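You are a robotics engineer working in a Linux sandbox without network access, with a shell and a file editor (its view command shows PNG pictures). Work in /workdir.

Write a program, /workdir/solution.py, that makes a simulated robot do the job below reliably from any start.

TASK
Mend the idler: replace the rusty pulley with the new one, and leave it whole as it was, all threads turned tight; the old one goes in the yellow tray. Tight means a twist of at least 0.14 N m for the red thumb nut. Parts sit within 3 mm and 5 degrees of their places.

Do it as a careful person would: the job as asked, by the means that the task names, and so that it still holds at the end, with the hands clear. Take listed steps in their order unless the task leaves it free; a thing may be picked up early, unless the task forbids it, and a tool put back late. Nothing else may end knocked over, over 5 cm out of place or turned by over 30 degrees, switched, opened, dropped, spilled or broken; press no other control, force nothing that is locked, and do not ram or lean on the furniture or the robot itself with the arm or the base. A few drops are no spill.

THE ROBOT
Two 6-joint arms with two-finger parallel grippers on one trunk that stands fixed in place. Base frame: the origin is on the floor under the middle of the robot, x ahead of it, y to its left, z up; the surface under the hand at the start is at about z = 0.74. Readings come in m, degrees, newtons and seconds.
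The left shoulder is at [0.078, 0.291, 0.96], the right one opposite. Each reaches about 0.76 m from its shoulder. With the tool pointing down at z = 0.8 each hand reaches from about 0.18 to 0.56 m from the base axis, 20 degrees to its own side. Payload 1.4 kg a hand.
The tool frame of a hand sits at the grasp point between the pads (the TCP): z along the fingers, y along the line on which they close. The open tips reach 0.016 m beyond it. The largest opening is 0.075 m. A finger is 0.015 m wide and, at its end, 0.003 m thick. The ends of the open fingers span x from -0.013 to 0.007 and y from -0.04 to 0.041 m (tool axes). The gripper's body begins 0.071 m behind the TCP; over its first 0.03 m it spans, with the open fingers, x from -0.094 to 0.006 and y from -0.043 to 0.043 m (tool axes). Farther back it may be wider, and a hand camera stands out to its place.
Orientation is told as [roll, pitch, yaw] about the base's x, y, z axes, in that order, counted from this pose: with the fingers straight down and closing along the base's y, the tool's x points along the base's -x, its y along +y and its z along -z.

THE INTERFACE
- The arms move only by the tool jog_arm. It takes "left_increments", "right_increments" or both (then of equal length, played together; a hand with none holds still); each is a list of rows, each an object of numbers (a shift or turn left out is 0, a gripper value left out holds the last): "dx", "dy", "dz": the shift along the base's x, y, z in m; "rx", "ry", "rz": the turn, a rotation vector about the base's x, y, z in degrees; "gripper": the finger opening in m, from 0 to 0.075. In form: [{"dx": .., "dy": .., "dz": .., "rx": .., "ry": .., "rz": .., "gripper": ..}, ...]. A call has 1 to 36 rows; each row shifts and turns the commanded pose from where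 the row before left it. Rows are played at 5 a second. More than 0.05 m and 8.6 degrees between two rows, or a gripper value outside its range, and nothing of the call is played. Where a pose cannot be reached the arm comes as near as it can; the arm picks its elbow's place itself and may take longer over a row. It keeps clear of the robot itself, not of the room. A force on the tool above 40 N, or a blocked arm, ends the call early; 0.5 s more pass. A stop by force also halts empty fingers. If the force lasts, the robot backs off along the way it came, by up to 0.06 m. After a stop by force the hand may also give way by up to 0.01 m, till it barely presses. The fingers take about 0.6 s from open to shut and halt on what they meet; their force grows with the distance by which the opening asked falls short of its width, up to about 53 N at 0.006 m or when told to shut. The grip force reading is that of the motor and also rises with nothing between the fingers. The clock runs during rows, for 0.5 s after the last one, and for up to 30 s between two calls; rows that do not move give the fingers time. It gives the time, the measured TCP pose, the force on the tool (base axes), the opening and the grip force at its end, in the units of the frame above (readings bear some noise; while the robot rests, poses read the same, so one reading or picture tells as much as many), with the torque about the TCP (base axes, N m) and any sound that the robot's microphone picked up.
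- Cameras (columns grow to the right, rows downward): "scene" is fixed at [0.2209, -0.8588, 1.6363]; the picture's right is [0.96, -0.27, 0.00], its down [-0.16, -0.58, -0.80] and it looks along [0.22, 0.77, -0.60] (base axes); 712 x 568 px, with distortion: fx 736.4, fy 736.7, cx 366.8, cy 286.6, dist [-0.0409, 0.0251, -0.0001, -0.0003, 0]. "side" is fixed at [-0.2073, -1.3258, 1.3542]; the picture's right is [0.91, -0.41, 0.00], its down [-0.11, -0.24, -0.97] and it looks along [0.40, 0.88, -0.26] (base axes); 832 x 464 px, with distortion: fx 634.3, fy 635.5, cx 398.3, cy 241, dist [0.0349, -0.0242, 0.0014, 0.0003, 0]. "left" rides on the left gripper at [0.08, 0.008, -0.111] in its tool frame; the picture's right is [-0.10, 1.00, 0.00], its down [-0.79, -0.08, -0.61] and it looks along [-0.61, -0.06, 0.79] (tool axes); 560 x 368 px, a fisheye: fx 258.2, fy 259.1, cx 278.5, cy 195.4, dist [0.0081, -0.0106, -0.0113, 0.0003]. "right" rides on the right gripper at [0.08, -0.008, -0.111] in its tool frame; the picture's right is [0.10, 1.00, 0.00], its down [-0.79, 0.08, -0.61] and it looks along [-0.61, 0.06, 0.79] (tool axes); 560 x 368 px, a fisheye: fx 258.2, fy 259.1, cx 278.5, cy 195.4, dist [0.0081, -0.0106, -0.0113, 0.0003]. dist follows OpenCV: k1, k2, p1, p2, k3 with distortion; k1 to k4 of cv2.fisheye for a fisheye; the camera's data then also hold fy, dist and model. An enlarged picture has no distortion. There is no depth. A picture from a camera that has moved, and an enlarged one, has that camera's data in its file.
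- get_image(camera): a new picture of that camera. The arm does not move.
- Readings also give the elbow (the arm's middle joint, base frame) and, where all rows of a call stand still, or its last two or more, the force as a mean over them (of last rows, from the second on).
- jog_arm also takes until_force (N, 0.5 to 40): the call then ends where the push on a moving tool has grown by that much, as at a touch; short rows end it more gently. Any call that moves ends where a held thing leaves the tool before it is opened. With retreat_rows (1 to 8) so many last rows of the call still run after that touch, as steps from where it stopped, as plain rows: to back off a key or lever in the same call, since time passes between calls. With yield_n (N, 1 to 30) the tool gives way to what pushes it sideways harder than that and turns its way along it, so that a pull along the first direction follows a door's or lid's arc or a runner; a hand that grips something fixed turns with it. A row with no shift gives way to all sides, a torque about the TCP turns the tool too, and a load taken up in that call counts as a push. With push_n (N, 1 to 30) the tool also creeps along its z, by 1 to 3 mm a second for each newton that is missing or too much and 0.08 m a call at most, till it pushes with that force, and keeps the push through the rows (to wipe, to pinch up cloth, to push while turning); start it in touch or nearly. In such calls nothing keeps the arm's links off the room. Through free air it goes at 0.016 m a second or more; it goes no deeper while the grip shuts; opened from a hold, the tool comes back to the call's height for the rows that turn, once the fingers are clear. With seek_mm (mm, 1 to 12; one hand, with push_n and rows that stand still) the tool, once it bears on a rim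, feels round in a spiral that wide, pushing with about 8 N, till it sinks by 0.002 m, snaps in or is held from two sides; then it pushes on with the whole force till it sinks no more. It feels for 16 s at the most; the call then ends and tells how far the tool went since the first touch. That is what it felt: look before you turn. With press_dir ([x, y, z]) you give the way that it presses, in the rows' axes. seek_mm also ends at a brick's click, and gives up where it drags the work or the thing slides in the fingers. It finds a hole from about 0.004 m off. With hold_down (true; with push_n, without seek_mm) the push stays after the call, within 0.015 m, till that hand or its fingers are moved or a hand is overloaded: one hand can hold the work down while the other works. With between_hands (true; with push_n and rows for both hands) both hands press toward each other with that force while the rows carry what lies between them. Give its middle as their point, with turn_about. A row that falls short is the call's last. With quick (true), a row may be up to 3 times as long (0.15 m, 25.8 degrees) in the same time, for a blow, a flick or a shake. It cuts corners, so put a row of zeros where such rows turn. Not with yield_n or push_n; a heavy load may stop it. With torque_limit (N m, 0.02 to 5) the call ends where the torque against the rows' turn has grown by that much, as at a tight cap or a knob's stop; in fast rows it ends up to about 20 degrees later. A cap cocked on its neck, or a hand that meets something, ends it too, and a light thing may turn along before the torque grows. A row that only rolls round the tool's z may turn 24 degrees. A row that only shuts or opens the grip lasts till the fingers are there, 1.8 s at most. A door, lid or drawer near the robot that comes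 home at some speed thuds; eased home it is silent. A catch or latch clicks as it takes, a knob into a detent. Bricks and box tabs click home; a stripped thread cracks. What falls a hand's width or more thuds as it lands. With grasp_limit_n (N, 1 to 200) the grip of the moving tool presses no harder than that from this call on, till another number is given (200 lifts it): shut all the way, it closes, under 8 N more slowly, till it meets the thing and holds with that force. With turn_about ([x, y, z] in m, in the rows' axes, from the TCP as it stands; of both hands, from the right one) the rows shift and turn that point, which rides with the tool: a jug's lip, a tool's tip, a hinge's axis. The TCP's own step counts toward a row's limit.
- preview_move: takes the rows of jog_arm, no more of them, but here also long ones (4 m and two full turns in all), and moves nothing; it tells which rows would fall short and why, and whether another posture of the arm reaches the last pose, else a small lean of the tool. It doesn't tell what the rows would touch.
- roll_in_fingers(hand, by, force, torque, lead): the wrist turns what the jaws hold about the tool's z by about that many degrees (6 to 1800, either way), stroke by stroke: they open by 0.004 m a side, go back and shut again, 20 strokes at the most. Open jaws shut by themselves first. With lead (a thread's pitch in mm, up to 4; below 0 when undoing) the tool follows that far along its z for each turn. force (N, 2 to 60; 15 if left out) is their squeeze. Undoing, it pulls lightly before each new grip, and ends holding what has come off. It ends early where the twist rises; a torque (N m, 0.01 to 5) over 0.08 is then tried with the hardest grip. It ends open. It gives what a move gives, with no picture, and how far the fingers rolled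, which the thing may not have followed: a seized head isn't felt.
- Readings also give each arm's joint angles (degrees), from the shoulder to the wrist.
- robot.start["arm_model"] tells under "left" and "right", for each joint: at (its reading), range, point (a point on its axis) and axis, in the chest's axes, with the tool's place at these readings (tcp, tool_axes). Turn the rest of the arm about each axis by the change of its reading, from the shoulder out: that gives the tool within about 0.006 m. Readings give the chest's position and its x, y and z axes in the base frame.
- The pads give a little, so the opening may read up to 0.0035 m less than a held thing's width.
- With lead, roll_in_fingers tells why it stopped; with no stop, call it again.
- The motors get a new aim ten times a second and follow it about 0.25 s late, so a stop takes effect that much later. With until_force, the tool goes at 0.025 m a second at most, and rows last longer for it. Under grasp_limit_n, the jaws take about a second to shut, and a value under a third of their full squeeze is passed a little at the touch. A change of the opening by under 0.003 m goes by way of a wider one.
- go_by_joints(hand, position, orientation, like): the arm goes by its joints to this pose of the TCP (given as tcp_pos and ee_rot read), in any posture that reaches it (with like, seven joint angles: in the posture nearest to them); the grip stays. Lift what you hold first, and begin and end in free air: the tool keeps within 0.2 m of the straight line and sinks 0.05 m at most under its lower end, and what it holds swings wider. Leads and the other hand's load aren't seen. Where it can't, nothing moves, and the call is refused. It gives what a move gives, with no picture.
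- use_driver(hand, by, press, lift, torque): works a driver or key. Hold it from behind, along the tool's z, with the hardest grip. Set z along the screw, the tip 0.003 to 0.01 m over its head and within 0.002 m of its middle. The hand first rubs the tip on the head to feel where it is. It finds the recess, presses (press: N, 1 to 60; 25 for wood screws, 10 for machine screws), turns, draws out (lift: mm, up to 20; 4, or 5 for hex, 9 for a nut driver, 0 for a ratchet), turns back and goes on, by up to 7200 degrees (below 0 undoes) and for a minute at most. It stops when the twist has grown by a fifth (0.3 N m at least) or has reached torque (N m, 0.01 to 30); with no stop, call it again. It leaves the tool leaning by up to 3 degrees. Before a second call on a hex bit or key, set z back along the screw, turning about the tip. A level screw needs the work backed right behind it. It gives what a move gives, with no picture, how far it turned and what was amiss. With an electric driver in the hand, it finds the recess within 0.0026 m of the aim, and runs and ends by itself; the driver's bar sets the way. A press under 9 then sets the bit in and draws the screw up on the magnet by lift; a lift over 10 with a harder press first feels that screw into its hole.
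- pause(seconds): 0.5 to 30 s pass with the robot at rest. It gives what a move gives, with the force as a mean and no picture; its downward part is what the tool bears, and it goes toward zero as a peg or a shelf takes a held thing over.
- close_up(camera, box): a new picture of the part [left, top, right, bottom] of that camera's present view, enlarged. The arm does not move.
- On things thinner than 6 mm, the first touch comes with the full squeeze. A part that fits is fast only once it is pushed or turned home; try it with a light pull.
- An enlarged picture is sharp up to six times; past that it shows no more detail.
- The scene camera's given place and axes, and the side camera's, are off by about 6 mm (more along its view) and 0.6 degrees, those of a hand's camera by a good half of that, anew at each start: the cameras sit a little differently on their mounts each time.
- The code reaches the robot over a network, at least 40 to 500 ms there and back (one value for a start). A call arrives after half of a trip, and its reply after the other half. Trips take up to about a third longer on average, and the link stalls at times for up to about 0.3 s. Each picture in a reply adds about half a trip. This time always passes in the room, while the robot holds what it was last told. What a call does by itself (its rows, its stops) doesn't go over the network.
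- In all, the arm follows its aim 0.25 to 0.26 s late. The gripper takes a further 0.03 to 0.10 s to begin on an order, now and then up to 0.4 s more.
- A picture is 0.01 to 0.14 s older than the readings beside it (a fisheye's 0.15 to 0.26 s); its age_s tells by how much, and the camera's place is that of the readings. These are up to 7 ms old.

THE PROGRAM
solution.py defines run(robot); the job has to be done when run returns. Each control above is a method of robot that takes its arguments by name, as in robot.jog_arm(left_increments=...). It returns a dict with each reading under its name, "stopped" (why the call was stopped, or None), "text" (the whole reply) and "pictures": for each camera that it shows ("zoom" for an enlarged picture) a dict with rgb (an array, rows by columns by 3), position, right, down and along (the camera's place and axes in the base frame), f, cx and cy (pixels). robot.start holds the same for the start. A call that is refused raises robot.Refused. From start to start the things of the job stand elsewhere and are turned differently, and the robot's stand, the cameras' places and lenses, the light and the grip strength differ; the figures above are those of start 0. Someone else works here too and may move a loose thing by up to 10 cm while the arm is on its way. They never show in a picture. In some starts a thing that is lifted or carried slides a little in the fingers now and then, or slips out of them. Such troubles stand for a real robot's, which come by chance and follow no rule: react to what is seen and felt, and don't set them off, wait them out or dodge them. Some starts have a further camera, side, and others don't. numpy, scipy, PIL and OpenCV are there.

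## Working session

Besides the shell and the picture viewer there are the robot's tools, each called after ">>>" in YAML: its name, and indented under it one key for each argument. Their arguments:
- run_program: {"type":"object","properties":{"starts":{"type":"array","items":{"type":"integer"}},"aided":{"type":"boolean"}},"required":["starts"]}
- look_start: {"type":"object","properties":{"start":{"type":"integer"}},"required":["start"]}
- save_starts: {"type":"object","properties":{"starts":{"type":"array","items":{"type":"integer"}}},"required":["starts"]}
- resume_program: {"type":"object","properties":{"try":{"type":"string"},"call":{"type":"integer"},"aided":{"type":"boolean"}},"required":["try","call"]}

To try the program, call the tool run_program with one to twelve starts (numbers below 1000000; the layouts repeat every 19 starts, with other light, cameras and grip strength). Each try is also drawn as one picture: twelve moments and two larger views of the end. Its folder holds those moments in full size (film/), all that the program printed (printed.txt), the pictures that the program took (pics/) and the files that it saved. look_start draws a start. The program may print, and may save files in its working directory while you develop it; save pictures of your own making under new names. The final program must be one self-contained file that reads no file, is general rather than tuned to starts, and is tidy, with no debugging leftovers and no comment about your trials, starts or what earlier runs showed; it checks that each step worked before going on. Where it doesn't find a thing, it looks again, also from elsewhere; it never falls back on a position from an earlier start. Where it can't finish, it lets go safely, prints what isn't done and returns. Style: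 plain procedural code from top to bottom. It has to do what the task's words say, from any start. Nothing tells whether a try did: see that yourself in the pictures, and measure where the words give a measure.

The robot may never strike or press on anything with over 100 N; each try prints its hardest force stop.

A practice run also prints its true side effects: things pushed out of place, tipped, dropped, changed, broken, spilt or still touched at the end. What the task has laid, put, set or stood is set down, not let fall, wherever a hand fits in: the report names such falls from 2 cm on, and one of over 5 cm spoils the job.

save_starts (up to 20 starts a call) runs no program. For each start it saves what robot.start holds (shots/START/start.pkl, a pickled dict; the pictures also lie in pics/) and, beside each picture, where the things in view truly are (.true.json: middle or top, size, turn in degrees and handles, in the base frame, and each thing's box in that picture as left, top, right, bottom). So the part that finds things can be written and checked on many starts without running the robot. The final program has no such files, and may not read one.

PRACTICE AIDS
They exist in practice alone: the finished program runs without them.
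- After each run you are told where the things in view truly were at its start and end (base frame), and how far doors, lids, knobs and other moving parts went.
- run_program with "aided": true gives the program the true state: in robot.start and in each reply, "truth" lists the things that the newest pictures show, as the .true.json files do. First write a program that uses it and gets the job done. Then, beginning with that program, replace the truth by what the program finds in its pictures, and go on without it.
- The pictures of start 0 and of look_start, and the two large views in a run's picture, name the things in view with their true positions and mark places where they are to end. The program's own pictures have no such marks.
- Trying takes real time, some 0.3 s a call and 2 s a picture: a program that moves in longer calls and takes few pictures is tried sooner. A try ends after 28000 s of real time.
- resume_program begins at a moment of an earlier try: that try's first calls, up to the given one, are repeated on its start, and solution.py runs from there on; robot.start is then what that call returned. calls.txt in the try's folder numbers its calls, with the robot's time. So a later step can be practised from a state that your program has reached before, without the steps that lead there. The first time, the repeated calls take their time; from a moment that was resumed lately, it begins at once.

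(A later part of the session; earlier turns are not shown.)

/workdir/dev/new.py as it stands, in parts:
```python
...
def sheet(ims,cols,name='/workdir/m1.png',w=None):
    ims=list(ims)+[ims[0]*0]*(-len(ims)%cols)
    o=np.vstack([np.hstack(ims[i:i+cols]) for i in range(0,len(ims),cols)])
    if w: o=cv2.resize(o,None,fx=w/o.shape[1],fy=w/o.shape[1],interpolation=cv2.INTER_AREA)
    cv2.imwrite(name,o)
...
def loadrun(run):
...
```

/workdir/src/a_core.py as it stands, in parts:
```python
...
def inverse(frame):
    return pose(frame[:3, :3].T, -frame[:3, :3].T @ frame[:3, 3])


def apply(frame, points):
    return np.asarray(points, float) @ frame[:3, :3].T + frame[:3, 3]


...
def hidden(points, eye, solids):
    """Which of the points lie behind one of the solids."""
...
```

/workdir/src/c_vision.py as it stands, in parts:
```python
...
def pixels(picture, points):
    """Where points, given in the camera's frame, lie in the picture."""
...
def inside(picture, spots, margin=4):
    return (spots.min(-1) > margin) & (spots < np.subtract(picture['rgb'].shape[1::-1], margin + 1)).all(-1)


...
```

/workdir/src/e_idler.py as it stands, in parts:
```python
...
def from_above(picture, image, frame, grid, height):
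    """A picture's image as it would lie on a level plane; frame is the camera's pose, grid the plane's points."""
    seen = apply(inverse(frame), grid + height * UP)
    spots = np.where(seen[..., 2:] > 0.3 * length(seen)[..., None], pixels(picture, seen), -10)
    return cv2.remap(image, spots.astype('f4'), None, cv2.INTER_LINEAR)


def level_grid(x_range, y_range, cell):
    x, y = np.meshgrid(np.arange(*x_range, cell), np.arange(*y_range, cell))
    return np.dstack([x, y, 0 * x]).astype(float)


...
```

```bash
cd /workdir; cat src/c_vision.py src/d_motion.py
```

```text
# ---------------------------------------------------------------- pictures

def camera_pose(picture):
    return pose(rotation_from([picture['right'], picture['down'], picture['along']]), np.multiply(picture['position'], 1000))


def pixels(picture, points):
    """Where points, given in the camera's frame, lie in the picture."""
    flat = points[..., :2] / np.maximum(points[..., 2:], 1e-3)
    if 'dist' in picture:
        radius, k = np.maximum(length(flat), 1e-9)[..., None], picture['dist']
        if picture['model'] == 'fisheye':
            angle = np.arctan(radius)
            flat = flat / radius * angle * np.polyval([*k[3::-1], 1], angle ** 2)
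        else:
            flat = flat * np.polyval([k[1], k[0], 1], np.minimum(radius, 1) ** 2)
    return flat * [picture['f'], picture.get('fy', picture['f'])] + [picture['cx'] - 0.5, picture['cy'] - 0.5]


def inside(picture, spots, margin=4):
    return (spots.min(-1) > margin) & (spots < np.subtract(picture['rgb'].shape[1::-1], margin + 1)).all(-1)


def tones(picture):
    if 'tones' not in picture:
        picture['tones'] = cv2.GaussianBlur(16 * np.sqrt(picture['rgb'].astype('f4')), (0, 0), 0.7)
    return picture['tones']


def shown_edges(picture, shape, frame, screens):
    """The edges of a shape, posed in the camera's frame, that the picture shows: points, pixels and normals."""
    eye = inverse(frame)[:3, 3]
    edges = shape.outline(eye)
    edges = edges[~hidden(edges[:, :3], eye, shape.solids + placed(screens, inverse(frame)))]
    seen = apply(frame, edges[:, :3])
    spots = pixels(picture, seen)
    run = pixels(picture, apply(frame, edges[:, :3] + 0.1 * edges[:, 3:])) - spots
    normals = run[:, ::-1] * [1, -1] / np.maximum(length(run), 1e-9)[:, None]
    keep = inside(picture, spots) & (seen[:, 2] > 20)
    return edges[keep, :3], spots[keep], normals[keep]


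def nearest_edges(picture, spots, normals, reach):
    """How far along its normal each spot lies from the best edge within reach, and how strong that is."""
    steps = np.arange(-reach - 1, reach + 1.01, 0.5)
    profile = 0
    for aside in (-1.5, 0, 1.5):
        grid = (spots + aside * normals[:, ::-1] * [-1, 1])[:, None] + steps[:, None] * normals[:, None]
        profile += cv2.remap(tones(picture), grid.astype('f4'), None, cv2.INTER_CUBIC, borderMode=cv2.BORDER_REPLICATE) / 3
    slope = length(profile[:, 2:] - profile[:, :-2])
    before, here, after, steps = slope[:, :-2], slope[:, 1:-1], slope[:, 2:], steps[2:-2]
    peaks = here * ((here >= after) & (here > before))
    best = np.arange(len(spots)), (peaks * np.exp(-0.5 * (steps / reach) ** 2)).argmax(1)
    fraction = 0.25 * (before - after)[best] / np.minimum((before - 2 * here + after)[best], -1e-6)
    return steps[best[1]] + fraction, peaks[best]


def fit_edges(picture, shape, frame, spread, screens=(), reaches=(2.0, 1.3, 0.8, 0.5, 0.4), expected=None):
    """Refines a shape's pose in the camera's frame; gives it and the share of its edges that were found.

    The pose is held near the expected one by six spreads: shifts and turns along the shape's own axes.
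    """
    expected = frame if expected is None else expected
    stiffness = np.array(spread, float) ** -2
    scale = picture['f'] / frame[2, 3]
    close = max(0.8, 0.14 * scale)
    for reach in reaches:
        reach = max(2.0, reach * scale)
        points, spots, normals = shown_edges(picture, shape, frame, screens)
        if len(points) < 20:
            return frame, 0.0
        misses, strengths = nearest_edges(picture, spots, normals, reach)
        seen = apply(frame, points)
        pull = np.c_[normals, -(normals * seen[:, :2]).sum(1) / seen[:, 2]] * (picture['f'] / seen[:, 2:]) @ frame[:3, :3]
        slopes, misses = np.c_[pull, np.radians(np.cross(points, pull))][strengths > 4], misses[strengths > 4]
        strayed = inverse(expected) @ frame
        strayed, step = np.r_[strayed[:3, 3], turn_vector(strayed[:3, :3])], np.zeros(6)
        for width in np.geomspace(reach, max(close / 2, reach / 5), 6):
            weights = 0.3 / (width ** 2 + (misses - slopes @ step) ** 2)
            step = np.linalg.solve(slopes.T @ (weights[:, None] * slopes) + np.diag(stiffness),
                                   slopes.T @ (weights * misses) - stiffness * strayed)
        frame = frame @ pose(turn(step[3:]), step[:3])
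    return frame, (abs(misses - slopes @ step) < close).sum() / len(points)


def edge_maps(picture, shrink, border):
    """How much of an edge there is at each place of the shrunk picture, for eight directions."""
    small = cv2.GaussianBlur(cv2.resize(tones(picture), None, fx=shrink, fy=shrink, interpolation=cv2.INTER_AREA), (0, 0), 0.7)
    down, across = np.gradient(small, axis=(0, 1))
    slopes = np.array([length(across * np.cos(angle) + down * np.sin(angle)) for angle in np.arange(8) * np.pi / 8])
    return np.pad((slopes - np.roll(slopes, 4, 0)).clip(0) / (slopes + 6), [(0, 0), (border, border + 1), (border, border + 1)])


def match_shape(picture, shape, guesses, within, spread, screens=(), grain=1.0, finalists=4):
    """Slides each guessed pose across the picture by up to so many millimetres and refines the best ones."""
    shrink = min(1.0, guesses[0][2, 3] / picture['f'] / grain)
    border = int(within / grain)
    maps, ranked = edge_maps(picture, shrink, border), []
    for guess in guesses:
        _, spots, normals = shown_edges(picture, shape, guess, screens)
        if len(spots) < 20:
            continue
        cells = ((spots + 0.5) * shrink).astype(int)
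        ways = np.round(np.arctan2(normals[:, 1], normals[:, 0]) * 8 / np.pi).astype(int) % 8
        score = sum(maps[way, row:row + 2 * border + 1, column:column + 2 * border + 1] for way, (column, row) in zip(ways, cells))
        _, top, _, cell = cv2.minMaxLoc(score)
        slide = (np.array(cell) - border) / shrink / picture['f'] * guess[2, 3]
        ranked.append((top / (len(spots) + 10), shifted(guess, [*slide, 0])))
    ranked.sort(key=lambda entry: -entry[0])
    reaches = np.array([2.0, 1.5, 1.0, 0.7, 0.5, 0.4]) * grain
    fits = [fit_edges(picture, shape, frame, spread, screens, reaches) for _, frame in ranked[:finalists]]
    best = max(fits, key=lambda entry: entry[1], default=(guesses[0], 0.0))
    return max(best, fit_edges(picture, shape, best[0], spread, screens, reaches), key=lambda entry: entry[1])


def deeper(frame, depth):
    """The same pose moved along the camera's line of sight."""
    return shifted(frame, frame[:3, 3] * depth / length(frame[:3, 3]))


# ---------------------------------------------------------------- arms

REST = {}
TRAVEL_HEIGHT = 120.0


class Stuck(Exception):
    """The job cannot go on."""


def new_arm(robot, side):
    start = robot.start
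    arm = SimpleNamespace(robot=robot, side=side, model=start['arm_model'][side], lens=start['pictures'][side], reply=start,
                          chest=pose(rotation_from(start['chest axes']), np.multiply(start['chest position'], 1000)),
                          base=np.eye(4), offsets=np.zeros(6), views=[], knows_mount=False, load=None, grasp=None)
    arm.command = read_pose(arm)
    arm.mount = inverse(arm.command) @ camera_pose(arm.lens)
    arm.shoulder = apply(arm.chest, np.multiply(arm.model['point'][0], 1000))
    return arm


def reading(arm, name):
    return np.array(arm.reply[f'{arm.side}_{name}'])


def opening(arm):
    return 1000 * float(reading(arm, 'grip_width'))


def read_pose(arm):
    roll, pitch, yaw = reading(arm, 'ee_rot')
    return pose(yawed(yaw) @ turn([0, pitch, 0]) @ turn([roll, 0, 0]) @ FINGERS_DOWN, 1000 * reading(arm, 'tcp_pos'))


def forward(arm, joints):
    """The tool's pose in the robot's base frame at these joint angles, and its motion per radian of each."""
    model, frame, axes, pivots = arm.model, arm.chest, [], []
    for angle, joint in zip(joints, MOVING_JOINTS):
        axis, pivot = np.divide(model['axis'][joint], length(model['axis'][joint])), np.multiply(model['point'][joint], 1000)
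        axes.append(frame[:3, :3] @ axis)
        pivots.append(apply(frame, pivot))
        rotation = turn(axis * (angle - model['at'][joint]))
        frame = frame @ pose(rotation, pivot - rotation @ pivot)
    frame = frame @ pose(rotation_from(model['tool_axes']), np.multiply(model['tcp'], 1000))
    return frame, np.c_[np.cross(axes, frame[:3, 3] - pivots), axes].T


def joints_for(arm, goal):
    """Joint angles for a pose in the base frame, leaning the tool if need be, and by how much they miss it."""
    low, high = np.array(arm.model['range'])[MOVING_JOINTS].T
    low, high = np.maximum(low + 6, [-180, -180, 18, -180, -180, -180]), high - 6
    joints = reading(arm, 'joint angles')[MOVING_JOINTS].clip(low, high)
    weights = np.array([1, 1, 1, 60, 60, 60])
    for _ in range(30):
        frame, motion = forward(arm, joints)
        miss = weights * np.r_[goal[:3, 3] - frame[:3, 3], np.radians(turn_vector(goal[:3, :3] @ frame[:3, :3].T))]
        motion = motion * weights[:, None]
        wish = motion.T @ miss
        motion[:, ((joints <= low) & (wish < 0)) | ((joints >= high) & (wish > 0))] = 0
        step = np.degrees(np.linalg.solve(motion.T @ motion + np.eye(6), motion.T @ miss))
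        if abs(step).max() < 1e-3:
            break
        joints = (joints + step * min(1, 20 / abs(step).max())).clip(low, high)
    return joints, length(miss)


def reachable(arm, frame):
    return joints_for(arm, inverse(arm.base) @ frame)[1] < 0.3


def true_pose(arm, as_read):
    return arm.base @ forward(arm, joints_for(arm, as_read)[0] + arm.offsets)[0]


def tool_pose(arm):
    return true_pose(arm, read_pose(arm))


def hand_pose(point, yaw, tilt):
    """The tool's pose with the fingertips on both sides of a point, pointing down and by tilt towards yaw."""
    rotation = yawed(yaw) @ turn([0, -tilt, 0]) @ FINGERS_DOWN
    return pose(rotation, point - rotation @ [6.6, 0, 13.4] - yawed(yaw) @ [3.6, 0, 0])


def outward(arm, point):
    return heading(point - apply(arm.base, arm.shoulder))


def grip(width):
    return {'gripper': width / 1000}


def path(start, end, stride, swing=7.5):
    shift, rotation = end[:3, 3] - start[:3, 3], turn_vector(end[:3, :3] @ start[:3, :3].T)
    count = max(1, int(np.ceil(max(length(shift) / stride, length(rotation) / swing))))
    return [pose(turn(rotation * k / count) @ start[:3, :3], start[:3, 3] + shift * k / count) for k in range(1, count + 1)]


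def play(arm, steps, **options):
    """Plays poses and grip rows one after the other; tells whether they ran to their end."""
    rows, scale = [], 3 if options.get('quick') else 1
    for step in steps:
        if isinstance(step, dict):
            rows.append(dict(step))
            continue
        goal = forward(arm, joints_for(arm, inverse(arm.base) @ step)[0] - arm.offsets)[0]
        for frame in path(arm.command, goal, 48 * scale, 8.4 * scale):
            values = np.r_[(frame - arm.command)[:3, 3] / 1000, turn_vector(frame[:3, :3] @ arm.command[:3, :3].T)]
            rows.append(dict(zip(('dx', 'dy', 'dz', 'rx', 'ry', 'rz'), values.tolist())))
            arm.command = frame
    for first in range(0, len(rows), 36):
        arm.reply = arm.robot.jog_arm(**{f'{arm.side}_increments': rows[first:first + 36]}, **options)
        if arm.reply['stopped']:
            take_up_lag(arm)
            return False
    return True


def take_up_lag(arm):
    """From here on, count moves from where the tool is rather than from where it was sent."""
    arm.command = read_pose(arm)


def go(arm, *goals, stride=35, then=()):
    stops = [true_pose(arm, arm.command), *goals]
    return play(arm, [frame for start, end in zip(stops, goals) for frame in path(start, end, stride)] + [REST, *then])


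def settle(arm, goal, stride=10):
    """Goes to a pose and works off the lag of the soft joints; tells whether the tool got there."""
    for _ in range(4):
        go(arm, goal, stride=stride)
        miss = tool_pose(arm)[:3, 3] - goal[:3, 3]
        if length(miss) > 7 or (abs(miss[2]) < 0.8 and length(miss) < 1.5):
            break
        take_up_lag(arm)
    return abs(miss[2]) < 2 and length(miss) < 3


def travel(arm, goal, height=TRAVEL_HEIGHT, then=()):
    """Goes up, across and down to a pose, keeping the fingertips at least at that height on the way."""
    start = true_pose(arm, arm.command)
    raised = [shifted(frame, UP * max(0, height + 15 - frame[2, 3])) for frame in (start, goal)]
    stops = [raised[0]] * bool(raised[0][2, 3] > start[2, 3]) + [raised[1]] + [goal] * bool(raised[1][2, 3] > goal[2, 3])
    return go(arm, *stops, then=then)


def withdraw(arm):
    """Takes the arm out of the way, to its own side of the robot."""
    place = [250, np.sign(arm.shoulder[1]) * 400, TABLE_HEIGHT + 260]
    travel(arm, arm.base @ pose(FINGERS_DOWN, place), height=200)


# ---------------------------------------------------------------- the hand's camera

def camera(arm):
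    return tool_pose(arm) @ arm.mount


def overview(arm):
    return arm.robot.get_image(camera=arm.side)['pictures'][arm.side]


def close_up(arm, points, margin=5):
    """An enlarged picture of points given in the camera's frame."""
    size = np.array(arm.lens['rgb'].shape[1::-1])
    spots = pixels(arm.lens, points)
    low, high = np.clip([spots.min(0) - margin, spots.max(0) + margin], 0, size)
    half = np.maximum(high - low, 94) / 2
    middle = np.clip((low + high) / 2, half, size - half)
    box = [int(round(value)) for value in (*(middle - half), *(middle + half))]
    return arm.robot.close_up(camera=arm.side, box=box)['pictures']['zoom']


def screens(arm):
    """What the hand and its load hide, in the camera's frame."""
    load = placed(arm.load.solids, arm.grasp) if arm.load else []
    return placed(finger_solids(opening(arm) + 1.5 * bool(arm.load)) + load, inverse(arm.mount))


def find_mount(arm):
    """Finds from the open fingers' silhouette where the camera truly sits on the hand."""
    told = inverse(arm.mount)
    picture = close_up(arm, apply(told, [[5, y, z] for y in (-50, 50) for z in (20, -30)]), margin=10)
    edges = finger_outline(opening(arm))
    fingers = SimpleNamespace(outline=lambda eye: edges, solids=[])
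    guesses = [shifted(told, [0, 0, depth]) for depth in np.arange(-10, 10.1, 2)]
    frame, quality = match_shape(picture, fingers, guesses, 13, [4, 4, 4, 0.25, 0.25, 0.25], grain=0.8)
    if quality > 0.75:
        arm.mount, arm.knows_mount = inverse(frame), True
    return arm.knows_mount
```

```bash
cd /workdir; cat src/e_idler.py dev/wrap.py dev/new.py
```

```text
# ---------------------------------------------------------------- finding the idler

def colours(rgb):
    """How surely each pixel is red, blue, yellow or rusty, from 0 to 1."""
    red, green, blue = np.moveaxis(cv2.GaussianBlur(rgb.astype('f4'), (0, 0), 0.7), 2, 0)
    total = red + green + blue + 30

    def above(value, least, most):
        return ((value - least) / (most - least)).clip(0, 1)
    return {'red': above((red - green) / total, 0.28, 0.38), 'blue': above((blue - red) / total, 0.03, 0.13)}


def from_above(picture, image, frame, grid, height):
    """A picture's image as it would lie on a level plane; frame is the camera's pose, grid the plane's points."""
    seen = apply(inverse(frame), grid + height * UP)
    spots = np.where(seen[..., 2:] > 0.3 * length(seen)[..., None], pixels(picture, seen), -10)
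    return cv2.remap(image, spots.astype('f4'), None, cv2.INTER_LINEAR)


def level_grid(x_range, y_range, cell):
    x, y = np.meshgrid(np.arange(*x_range, cell), np.arange(*y_range, cell))
    return np.dstack([x, y, 0 * x]).astype(float)


def spot_idler(picture):
    """The place in the base frame where two red nuts stand over a blue rail, and how well it matches."""
    cell, grid = 3, level_grid((150, 750), (-650, 650), 3)
    masks, frame = colours(picture['rgb']), camera_pose(picture)
    nuts, bridge, rail = (from_above(picture, masks[colour], frame, grid, TABLE_HEIGHT + height)
                          for colour, height in (('red', 91), ('blue', 80), ('blue', 24)))
    nuts, bridge, rail = (cv2.blur(layer, (size, size)) for layer, size in ((nuts, 7), (bridge, 5), (rail, 5)))
    best = (0.0, np.eye(4))
    for yaw in range(0, 180, 4):
        def at(layer, x):
            return np.roll(layer, np.round(-x * yawed(yaw)[:2, 0] / cell).astype(int), (1, 0))
        ends = [sum(at(rail, s * x) for x in (66, 78, 90)) / 3 for s in (-1, 1)]
        score = np.sqrt(at(nuts, STUD_X) * at(nuts, -STUD_X)) * (0.2 + ends[0] + ends[1] + bridge)
        score[length(grid[..., :2] - [60, 0]) > 640] = 0
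        _, top, _, (column, row) = cv2.minMaxLoc(score)
        if top > best[0]:
            best = (top, pose(yawed(yaw), grid[row, column] + TABLE_HEIGHT * UP))
    return best


def see_idler(arm, stack, rough=False):
    """The idler's pose in the frame of the hand's camera, or None; stack is what sits on its studs."""
    idler = SimpleNamespace(outline=idler_outline, solids=IDLER_SOLIDS + stack)
    guess, spread = inverse(camera(arm)), [10, 10, 10, 3.5, 3.5, 3.5]
    picture = close_up(arm, apply(guess, IDLER_BOX), margin=20 if rough else 6)
    guesses = [deeper(guess, depth) for depth in (-4, -2, 0, 2, 4)]
    frame, quality = match_shape(picture, idler, guesses, 8, spread, screens(arm), 1.0, 3)
    if quality < 0.8:
        guesses = [deeper(guess @ pose(turn([roll, pitch, yaw])), depth) for roll in (-4, 0, 4) for pitch in (-4, 0, 4)
                   for yaw in (-6, -3, 0, 3, 6) for depth in (-16, -8, 0, 8, 16)]
        wider = match_shape(picture, idler, guesses, 30, spread, screens(arm), 1.4, 8)
        frame, quality = wider if wider[1] > quality else (frame, quality)
    return frame if quality > 0.65 else None


def learn(arm, idler):
    """Adds a view of the idler to those from which the arm's joint errors and the idler's place are reckoned."""
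    arm.views.append((joints_for(arm, read_pose(arm))[0], inverse(arm.mount @ idler)))
    first = forward(arm, arm.views[0][0])[0] @ inverse(arm.views[0][1])

    def idler_in_base(values):
        return pose(yawed(heading(first[:, 0]) + values[9]), [*(first[:2, 3] + values[6:8]), TABLE_HEIGHT + values[8]])

    def misfit(values):
        errors = [inverse(idler_in_base(values) @ tool) @ forward(arm, joints + values[:6])[0] for joints, tool in arm.views]
        return np.concatenate([np.r_[error[:3, 3] / 0.8, turn_vector(error[:3, :3]) / 0.15] for error in errors]
                              + [values / [2, 2, 2, 2, 2, 2, 30, 30, 2, 6]])
    values = least_squares(misfit, np.zeros(10)).x
    arm.offsets, arm.base = values[:6], inverse(idler_in_base(values))


def study_idler(arm, stack):
    """Looks at the idler from afar and then from three sides, and so learns the arm's errors."""
    yaw, away = outward(arm, np.zeros(3)), length(apply(arm.base, arm.shoulder)[:2])
    for side in (0, 25, -25):
        if not arm.knows_mount:
            travel(arm, hand_pose(200 * UP - yawed(yaw)[:, 0] * max(away - 270, 0), yaw + side, 0), 190, [grip(75), REST])
            find_mount(arm)
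    travel(arm, hand_pose(170 * UP - yawed(yaw)[:, 0] * 70, yaw, 12), 160)
    if not arm.knows_mount:
        return False
    score, found = spot_idler(overview(arm))
    if score > 0.3 and length(apply(arm.base, found[:3, 3])) < 80:
        arm.base = min(inverse(found), inverse(found @ pose(yawed(180))), key=lambda base: length(turn_vector(base[:3, :3] @ arm.base[:3, :3].T)))
    for side, tilt, back, height in ((0, 15, 50, 150), (-45, 22, 30, 135), (45, 22, 30, 135), (0, 30, 20, 130), (20, 10, 60, 140)):
        if len(arm.views) < 4:
            go(arm, hand_pose(height * UP - yawed(yaw + side)[:, 0] * back, yaw + side, tilt))
            idler = see_idler(arm, stack, rough=not arm.views)
            if idler is not None:
                learn(arm, idler)
    return len(arm.views) >= 3


import pickle,time,os,traceback
np.set_printoptions(suppress=True,linewidth=200,precision=2)
LOG=[];NP=[0]
class Proxy:
    def __init__(s,robot): s._r=robot;s.start=robot.start;s.Refused=robot.Refused;s.n=0
    def __getattr__(s,name):
        def call(**kw):
            r=getattr(s._r,name)(**kw);s.n+=1
            e=dict(kind=name,call=s.n,kw=kw,r={k:v for k,v in r.items() if k!='pictures'})
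            for c,p in r.get('pictures',{}).items():
                NP[0]+=1;p['id']=NP[0];cv2.imwrite('p%03d.png'%NP[0],p['rgb'][...,::-1]);e['p']={k:v for k,v in p.items() if k!='rgb'}
            LOG.append(e)
            if r.get('stopped'): print('  [call %d t%.0f] STOP'%(s.n,r['time_s']),r['stopped'])
            for k,v in r.items():
                if v and ('sound' in k or 'heard' in k): print('  [call %d t%.0f] SOUND'%(s.n,r['time_s']),v)
            return r
        return call
def note(kind,**kw): LOG.append(dict(kind=kind,**kw))
def show(a,t=''):
    e=read_pose(a);print(t,'c%d t%.0f'%(a.robot.n,a.reply['time_s']),'lag',(e-a.command)[:3,3].round(1),turn_vector(e[:3,:3]@a.command[:3,:3].T).round(1),'F',reading(a,'ft_force'),'T',reading(a,'wrist_torque'),'w %.1f'%opening(a),reading(a,'gripper_force'))
def guarded(f):
    def run(robot):
        t=time.process_time()
        try: f(Proxy(robot))
        except Exception: print(traceback.format_exc())
        finally: pickle.dump(LOG,open('log.pkl','wb'));print('cpu %.0f s, pics %d'%(time.process_time()-t,NP[0]))
    return run
import glob,pickle,time
for f in sorted(glob.glob('/workdir/src/[a-y]_*.py')): exec(compile(open(f).read(),f,'exec'))
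np.set_printoptions(suppress=True,linewidth=200,precision=2)
def mm(T): return pose(T[:3,:3],T[:3,3]*1000)
def overlay(p,shape,T,screens=(),k=2,full=False):
    _,u,_=shown_edges(p,shape,T,list(screens))
    if full or not len(u): lo=np.array([0,0]);hi=np.array(p['rgb'].shape[1::-1])
    else:
        c=(u.min(0)+u.max(0))/2;s=(u.max(0)-u.min(0)).max()/2+20
        lo=np.maximum(c-s,0).astype(int);hi=np.minimum(c+s,560).astype(int)
    k=500/(hi-lo).max()
    im=cv2.resize(p['rgb'][lo[1]:hi[1],lo[0]:hi[0],::-1],None,fx=k,fy=k,interpolation=cv2.INTER_CUBIC)
    im=(255*(im/255)**0.65).astype('u1')
    for a in (u-lo+0.5)*k-0.5: cv2.circle(im,tuple((a*8).astype(int).tolist()),10,(0,255,0),-1,cv2.LINE_AA,3)
    o=np.zeros((500,500,3),'u1');o[:im.shape[0],:im.shape[1]]=im[:500,:500];return o
def sheet(ims,cols,name='/workdir/m1.png',w=None):
    ims=list(ims)+[ims[0]*0]*(-len(ims)%cols)
    o=np.vstack([np.hstack(ims[i:i+cols]) for i in range(0,len(ims),cols)])
    if w: o=cv2.resize(o,None,fx=w/o.shape[1],fy=w/o.shape[1],interpolation=cv2.INTER_AREA)
    cv2.imwrite(name,o)
def pfit(views,outline,x0,solids,reaches=(6,4,3,2,2),sd=1.0):
    x=np.array(x0,float)
    for reach in reaches:
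        A=[];b=[];tot=0
        for p,T,scr in views:
            eye=inverse(T)[:3,3];E=outline(x,eye);ok=~hidden(E[:,:3],eye,solids+placed(scr,inverse(T)))
            u=pixels(p,apply(T,E[:,:3]));d=pixels(p,apply(T,E[:,:3]+.1*E[:,3:]))-u;n=np.stack([d[:,1],-d[:,0]],1)/length(d)[:,None]
            ok&=inside(p,u)
            if not ok.any(): continue
            off,st=nearest_edges(p,u[ok],n[ok],reach);tot+=ok.sum()
            Jx=np.stack([((pixels(p,apply(T,outline(x+1e-4*np.eye(len(x))[k],eye)[:,:3]))-u)*n).sum(1)[ok]/1e-4 for k in range(len(x))],1)
            A.append(Jx[st>4]);b.append(off[st>4])
        A=np.vstack(A);b=np.concatenate(b);d=np.zeros(len(x))
        for sc in np.geomspace(reach,.4,6):
            w=0.3/(sc**2+(b-A@d)**2);H=A.T@(w[:,None]*A)+np.eye(len(x))/sd**2;d=np.linalg.solve(H,A.T@(w*b)-(x-x0)/sd**2)
        x+=d
    print(x.round(2),np.sqrt(np.diag(np.linalg.inv(H))).round(2),round((np.abs(b-A@d)<.8).sum()/tot,2));return x
def loadrun(run):
    run=glob.glob('/workdir/runs/%03d_*'%run)[0] if isinstance(run,int) else run
    L=pickle.load(open(run+'/log.pkl','rb'));P={}
    class Pics(dict):
        def __missing__(s,i):
            p=dict(P[i]);p['rgb']=cv2.imread(run+'/p%03d.png'%i)[...,::-1].copy();s[i]=p;return p
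    for e in L:
        if 'p' in e: P[e['p']['id']]=e['p']
    return L,Pics()
```

```bash
cd /workdir; cat dev/x4.py; echo -----; cat dev/x1.py; echo -----; cat dev/x1h.py; ls runs | tail -30; nproc
```

```text
@guarded
def run(robot):
    arms=[new_arm(robot,s) for s in ('left','right')]
    sc,I=spot_idler(robot.start['pictures']['scene'])
    if I[1,0]<0: I=I@pose(yawed(180))
    for a in arms: a.base=inverse(I)
    arm,other=arms if I[1,3]>-10 else arms[::-1]
    withdraw(other);ok=study_idler(arm,STACK_SOLIDS)
    tr={t['name']+str(t['centre'][2]<.76):t for t in robot.start['truth']+arm.reply['truth'] if 'centre' in t}
    print(arm.side,ok,len(arm.views),arm.offsets.round(1),inverse(arm.base)[:3,3].round(1))
    note('arm',arm={k:v for k,v in vars(arm).items() if k not in('robot','lens')},truth=tr)
    for x,y,tilt in ((0,140,8),(0,30,22),(170,90,15),(-170,90,15)):
        pt=np.array([x,y,200.]);travel(arm,hand_pose(pt,outward(arm,pt),tilt),190)
        r=robot.get_image(camera=arm.side);p=r['pictures'][arm.side];note('over',id=p['id'],cam=camera(arm),screens=screens(arm),truth=r['truth'])
        t=[t for t in r['truth'] if t['name']=='pulley' and t['centre'][2]<.76]
        if t and x==0:
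            c=apply(arm.base,np.array(t[0]['centre'])*1000);p=close_up(arm,apply(inverse(camera(arm)),c+corners(25,25,-7,7)));note('pulley',id=p['id'],cam=camera(arm),screens=screens(arm),c=c)
    lag=[]
    for z in (150,140,150):
        go(arm,hand_pose(np.array([0,20,z]),outward(arm,np.zeros(3)),22),stride=10);lag.append((read_pose(arm)-arm.command)[2,3])
    print('lag',np.array(lag))
-----
def see_held(arm):
    guess=inverse(arm.mount)@arm.grasp;p=close_up(arm,apply(guess,arm.load.box*1.3),12)
    T,q=match_shape(p,arm.load,[deeper(guess,z) for z in (0,-5,5)],9,[4,4,4,6,6,1e-3],placed(finger_solids(opening(arm)+1.5),inverse(arm.mount)),0.6)
    e=inverse(guess)@T;print('held',e[:3,3],turn_vector(e[:3,:3]),round(q,2));arm.grasp=arm.mount@T
def see_nut(arm,x,z,stack):
    I=see_idler(arm,stack);guess=I@pose(LEVEL,[x,0,z]);p=close_up(arm,apply(guess,NUT.box*1.3),10)
    T,q=match_shape(p,NUT,[guess],7,[3,3,3,3,3,1e-3],screens(arm),0.6);N=inverse(I)@T
    print('nut',N[:3,3],turn_vector(N[:3,:3]),round(q,2));return N[2,3]
def arc(n,a0,a1,dz=0,step=20):
    k=int(np.ceil(abs(a1-a0)/step));return [hand_pose(n+UP*dz*i/k,a0+(a1-a0)*i/k,22) for i in range(1,k+1)]
@guarded
def run(robot):
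    print('workdir visible',os.path.exists('/workdir/dev/x1.py'),os.getcwd())
    arms=[new_arm(robot,s) for s in ('left','right')]
    sc,I=spot_idler(robot.start['pictures']['scene'])
    if I[1,0]<0: I=I@pose(yawed(180))
    for a in arms: a.base=inverse(I)
    arm,other=arms if I[1,3]>0 else arms[::-1]
    withdraw(other);print(study_idler(arm,STACK_SOLIDS),arm.offsets,inverse(arm.base)[:3,3]);show(arm)
    az=outward(arm,np.zeros(3))
    for dy,t,h in ((-65,22,108),(-30,30,108),(0,22,108),(35,15,108),(65,22,108)):
        go(arm,hand_pose(h*UP,az+dy,t));I=see_idler(arm,STACK_SOLIDS);print((I@camera(arm))[:3,3])
        for x in (30,-30):
            p=close_up(arm,apply(I,corners(18,15,70,100)+[x,0,0]));note('multi',id=p['id'],I=I,screens=screens(arm))
    n=np.array([30,0,85.5]);az=outward(arm,n);A=55
    go(arm,hand_pose(n+25*UP,az-A,22),then=[grip(36)]);go(arm,hand_pose(n,az-A,22),stride=10);play(arm,[grip(0),REST]);show(arm,'grip')
    for a in range(2,21,2): play(arm,[hand_pose(n,az-A+a,22)]);show(arm,'undo %d'%a)
    z=0;lead=2*A/360
    play(arm,arc(n,az-A+20,az+A,lead)+[REST],quick=True)
    while z<6.6:
        z+=lead
        play(arm,[grip(36),REST]+arc(n+z*UP,az+A,az-A)+[REST],quick=True)
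        play(arm,[grip(0),REST]+arc(n+z*UP,az-A,az+A,lead)+[REST],quick=True)
    show(arm,'free');arm.load=NUT;arm.grasp=inverse(tool_pose(arm))@pose(LEVEL,[30,0,89.6])
    go(arm,hand_pose(n+30*UP,az+A,22),stride=4);show(arm,'up');see_held(arm)
    stack=STACK_SOLIDS[:2]+STACK_SOLIDS[3:]
    now=tool_pose(arm)@arm.grasp
    hover=pose(yawed(heading(now[:,0])),[30,0,97])@inverse(arm.grasp)
    for k in range(4):
        pre=shifted(pose(yawed(2)@hover[:3,:3],hover[:3,3]),10*UP+4*yawed(az)[:,1])
        go(arm,pre,shifted(hover,4*UP),hover,stride=6)
        I=see_idler(arm,stack);N=inverse(I)@inverse(arm.mount)@arm.grasp;e=N[:3,3]-[30,0,97];print('hover err',e,lean(N));show(arm)
        if length(e[:2])<0.3 and abs(e[2])<1: break
        hover=shifted(hover,-e)
    for dz in (3,6,8,10,12):
        go(arm,shifted(hover,-dz*UP),stride=3);show(arm,'down %d'%dz)
    see_held(arm);I=see_idler(arm,stack);print((inverse(I)@inverse(arm.mount)@arm.grasp)[:3,3])
    play(arm,[grip(36),REST]);arm.load=None
    z=see_nut(arm,30,89.5,stack)-83
    pickle.dump({k:v for k,v in vars(arm).items() if k!='robot'},open('arm.pkl','wb'));print('STATE at call',robot.n)
    for k in range(12):
        go(arm,hand_pose(n+z*UP,az+A,22))
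        play(arm,[grip(0),REST,hand_pose(n+(z-2)*UP,az+A,22)]+arc(n+(z-2)*UP,az+A,az-A,-lead)+[REST],quick=True);show(arm,'in')
        play(arm,[grip(36),REST]+arc(n+z*UP,az-A,az+A)+[REST],quick=True)
        if k%2: z=see_nut(arm,30,83+z,stack)-83
    pickle.dump({k:v for k,v in vars(arm).items() if k!='robot'},open('arm2.pkl','wb'));print('STATE2 at call',robot.n,z)
-----
def see_held(arm):
    guess=inverse(arm.mount)@arm.grasp;p=close_up(arm,apply(guess,arm.load.box*1.3),12)
    T,q=match_shape(p,arm.load,[deeper(guess,z) for z in (0,-5,5)],9,[4,4,4,6,6,1e-3],placed(finger_solids(opening(arm)+1.5),inverse(arm.mount)),0.6)
    e=inverse(guess)@T;print('held',e[:3,3],turn_vector(e[:3,:3]),round(q,2));arm.grasp=arm.mount@T
def see_nut(arm,x,z,stack):
    I=see_idler(arm,stack);guess=I@pose(LEVEL,[x,0,z]);p=close_up(arm,apply(guess,NUT.box*1.3),10)
    T,q=match_shape(p,NUT,[guess],7,[3,3,3,3,3,1e-3],screens(arm),0.6);N=inverse(I)@T
    print('nut',N[:3,3],turn_vector(N[:3,:3]),round(q,2));return N[2,3]
def arc(n,a0,a1,dz=0,step=20):
    k=int(np.ceil(abs(a1-a0)/step));return [hand_pose(n+UP*dz*i/k,a0+(a1-a0)*i/k,22) for i in range(1,k+1)]
def load_arm(robot,f):
    a=SimpleNamespace(**pickle.load(open('/workdir/runs/'+f,'rb')));a.robot=robot;return a
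def twist(arm,n):
    R=arm.base[:3,:3];return (R@reading(arm,'wrist_torque')+np.cross((tool_pose(arm)[:3,3]-n)/1000,R@reading(arm,'ft_force')))[2]
005_start1
005_start10
005_start11
005_start2
005_start3
005_start4
005_start5
005_start6
005_start7
005_start8
005_start9
006_start14
006_start4
006_start7
007_start7
008_start7
009_start7
010_start7
011_start7
012_start7
013_start20
013_start21
013_start27
013_start28
013_start30
013_start32
013_start33
013_start34
013_start35
013_start36
2
```

View /workdir/start0/pics/000_scene.png

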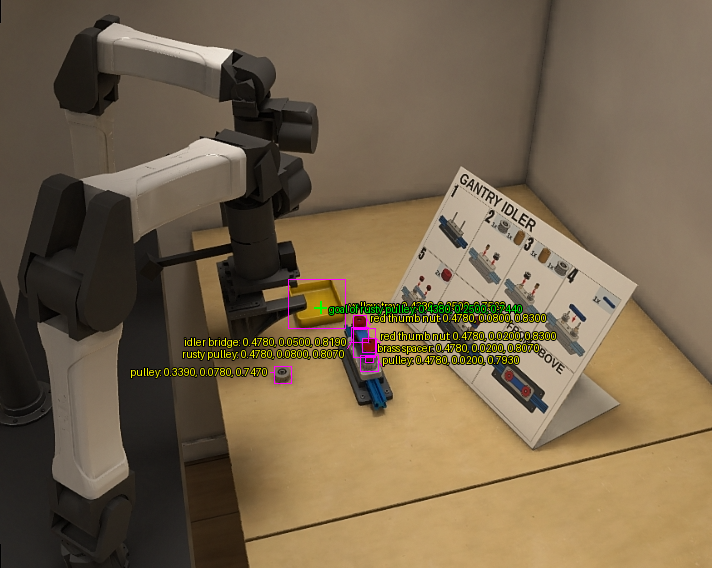

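```bash
cd /workdir; cat > dev/h1.py <<'EOF'
exec(open('/workdir/dev/new.py').read())
ims=[]
for s in (20,21,27,28,30,32):
    L,P=loadrun('/workdir/runs/013_start%d'%s)
    ov=[e for e in L if e['kind']=='over']
    for e in ov[:2]: ims.append(P[e['id']]['rgb'][...,::-1])
    if s==20:
        a=[e for e in L if e['kind']=='arm'][0]
        for k,v in a['truth'].items(): print(k,v)
sheet(ims,3)
EOF
python3 dev/h1.py
```

```text
pulleyTrue {'name': 'pulley', 'centre': [0.556, 0.123, 0.747], 'size': [0.028, 0.028, 0.014], 'yaw': -91.0, 'tilt': 0, 'foot_top_z': [0.74, 0.754]}
pulleyFalse {'name': 'pulley', 'centre': [0.478, 0.02, 0.793], 'size': [0.028, 0.028, 0.014], 'yaw': -90.0, 'tilt': 0, 'foot_top_z': [0.786, 0.8]}
brass spacerFalse {'name': 'brass spacer', 'centre': [0.478, 0.02, 0.807], 'size': [0.013, 0.013, 0.014], 'yaw': -90.0, 'tilt': 0, 'foot_top_z': [0.8, 0.814]}
idler bridgeFalse {'name': 'idler bridge', 'centre': [0.478, 0.05, 0.819], 'size': [0.081, 0.021, 0.009], 'yaw': -90.0, 'tilt': 0, 'foot_top_z': [0.814, 0.823]}
red thumb nutFalse {'name': 'red thumb nut', 'centre': [0.478, 0.02, 0.83], 'size': [0.024, 0.024, 0.014], 'yaw': -90.0, 'tilt': 0, 'foot_top_z': [0.823, 0.837]}
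rusty pulleyFalse {'name': 'rusty pulley', 'centre': [0.478, 0.08, 0.807], 'size': [0.028, 0.028, 0.014], 'yaw': -90.0, 'tilt': 0, 'foot_top_z': [0.8, 0.814]}
yellow trayTrue {'name': 'yellow tray', 'centre': [0.438, 0.25, 0.752], 'size': [0.11, 0.09, 0.025], 'yaw': -90.0, 'tilt': 0, 'foot_top_z': [0.74, 0.765]}
leafletFalse {'name': 'leaflet', 'centre': [0.787, 0.112, 0.873], 'size': [0.42, 0.193, 0.265], 'yaw': -102.0, 'tilt': 0, 'foot_top_z': [0.74, 1.005]}
```

View /workdir/m1.png

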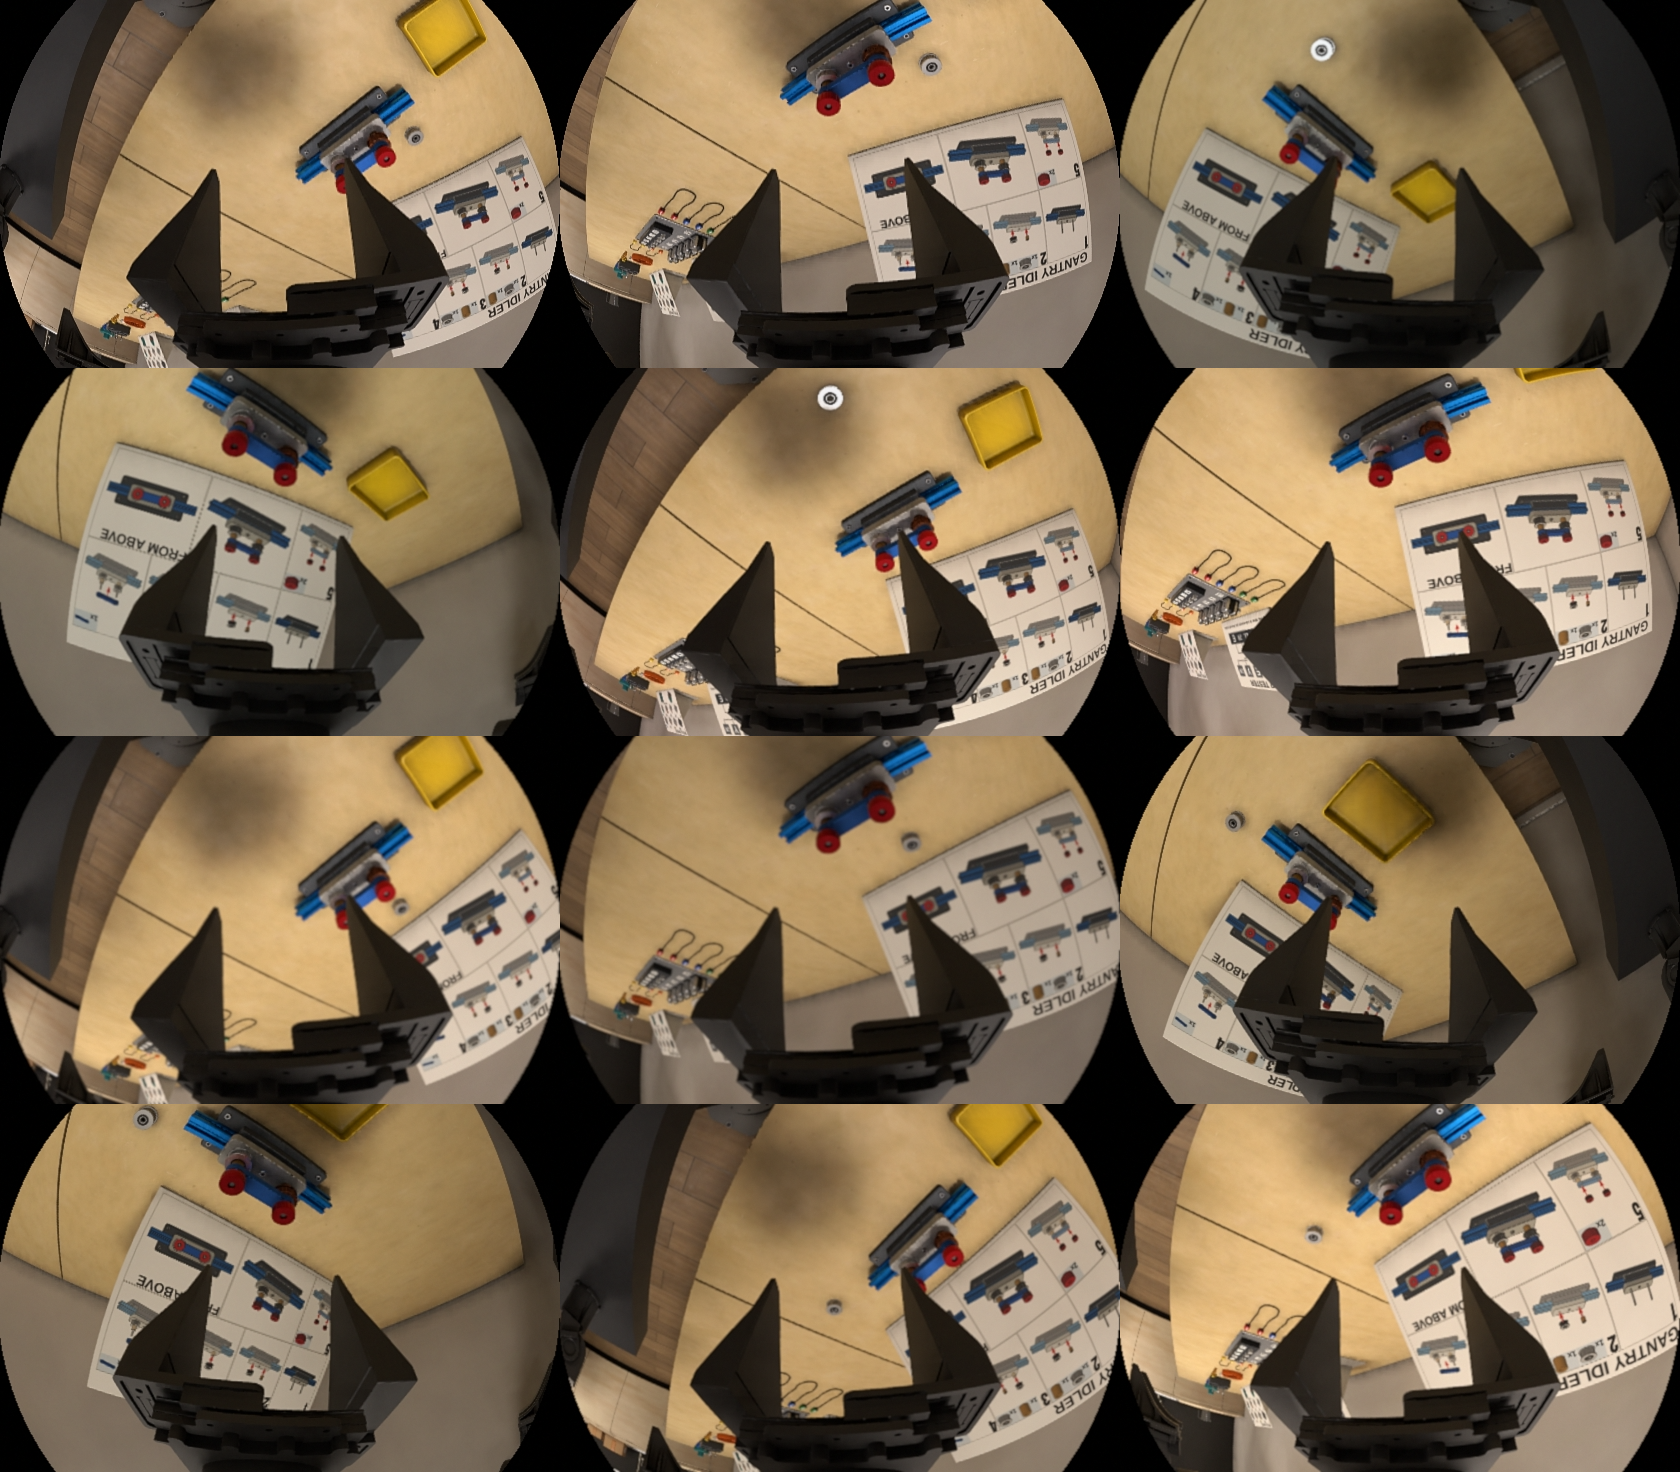

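```bash
cd /workdir; cat > dev/h2.py <<'EOF'
exec(open('/workdir/dev/new.py').read())
ims=[]
def chroma(rgb):
    l=np.log(cv2.GaussianBlur(rgb.astype('f4'),(0,0),0.7)+6)
    return np.dstack([l[...,0]-l[...,1],l[...,2]-l[...,1],l[...,1]])
for s in (20,21,27,28,30,32,33,34,35,36):
    L,P=loadrun('/workdir/runs/013_start%d'%s)
    a=[e for e in L if e['kind']=='arm'][0];base=a['arm']['base']
    ov=[e for e in L if e['kind']=='over']
    for e in ov[:1]:
        p=P[e['id']];c=chroma(p['rgb']);g=level_grid((-330,330),(-200,260),2)
        top=from_above(p,c,e['cam'],g,0);valid=from_above(p,np.ones(c.shape[:2],'f4'),e['cam'],g,0)>.99
        valid&=~hidden(apply(inverse(e['cam']),g.reshape(-1,3)),np.zeros(3),e['screens']).reshape(valid.shape)
        near=valid&(abs(g[...,0])<200)&(g[...,1]>40)&(g[...,1]<170)
        m=np.median(top[near],0);d=top-m
        def at(pt,r=1):
            u=pixels(p,apply(inverse(e['cam']),pt)).round().astype(int)
            if not inside(p,u): return None
            return (np.median(c[u[1]-r:u[1]+r+1,u[0]-r:u[0]+r+1].reshape(-1,3),0)-m).round(2)
        t=a['truth'];pu=apply(base,np.array(t['pulleyTrue']['centre'])*1000);tr=apply(base,np.array(t['yellow trayTrue']['centre'])*1000)
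        print(s,'table',m,'p1/99',np.percentile(d[near],[3,97],axis=0).T.ravel(),'pul',at(pu+[0,0,5],4),'tray',at(tr-[0,0,8],5),pu[:2].round(),tr[:2].round())
        v=(np.dstack([d[...,1]*200+128,d[...,2]*50+128,d[...,0]*300+128]).clip(0,255)*valid[...,None]).astype('u1')
        ims+=[from_above(p,p['rgb'][...,::-1].copy(),e['cam'],g,0),v]
sheet(ims,4)
EOF
python3 dev/h2.py
```

```text
20 table [ 0.18 -0.32  5.13] p1/99 [-0.01  0.06 -0.95  0.04 -0.49  0.11] pul [-0.11  0.28 -0.36] tray [ 0.06 -0.98  0.06] [ 69. -74.] [197.  44.]
21 table [ 0.16 -0.37  4.9 ] p1/99 [-0.02  0.06 -1.17  0.07 -0.61  0.19] pul [-0.09  0.23  0.28] tray [ 0.06 -1.33  0.05] [-76.  77.] [205.  28.]
27 table [ 0.19 -0.35  5.13] p1/99 [-0.01  0.06 -1.01  0.04 -0.54  0.11] pul [-0.15  0.32  0.15] tray [ 0.05 -1.08  0.03] [ 25. 170.] [200.  30.]
28 table [ 0.19 -0.36  5.12] p1/99 [-0.01  0.06 -0.95  0.04 -0.51  0.1 ] pul [-0.09  0.25 -0.25] tray [ 0.05 -1.    0.04] [  15. -124.] [196.  43.]
30 table [ 0.2  -0.42  4.93] p1/99 [-0.02  0.11 -1.5   0.06 -0.91  0.2 ] pul [-0.11  0.31 -0.5 ] tray [ 0.08 -0.72 -0.2 ] [-154.  -36.] [-10. 114.]
32 table [ 0.2  -0.37  5.02] p1/99 [-0.01  0.06 -0.91  0.04 -0.45  0.1 ] pul [-0.06  0.14 -0.07] tray [ 0.05 -1.02  0.06] [-188.   -2.] [202.  25.]
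33 table [ 0.2  -0.37  5.07] p1/99 [-0.01  0.02 -0.03  0.04 -0.38  0.07] pul [-0.1   0.31 -0.49] tray None [-14. -65.] [205.  48.]
34 table [ 0.25 -0.47  5.17] p1/99 [-0.09  0.06 -1.19  0.05 -0.62  0.22] pul [-0.09  0.25 -0.34] tray [ 0.06 -1.31  0.05] [143. -32.] [202.  45.]
35 table [ 0.19 -0.38  5.04] p1/99 [-0.01  0.15 -1.36  0.05 -1.09  0.11] pul [ 0.02  0.02 -1.49] tray [ 0.04 -0.5  -0.1 ] [ -74. -111.] [-33.  95.]
36 table [ 0.22 -0.41  4.85] p1/99 [-0.02  0.06 -1.06  0.04 -0.65  0.13] pul [-0.13  0.31 -0.51] tray [ 0.05 -1.32  0.08] [-182.    4.] [205.  39.]
```

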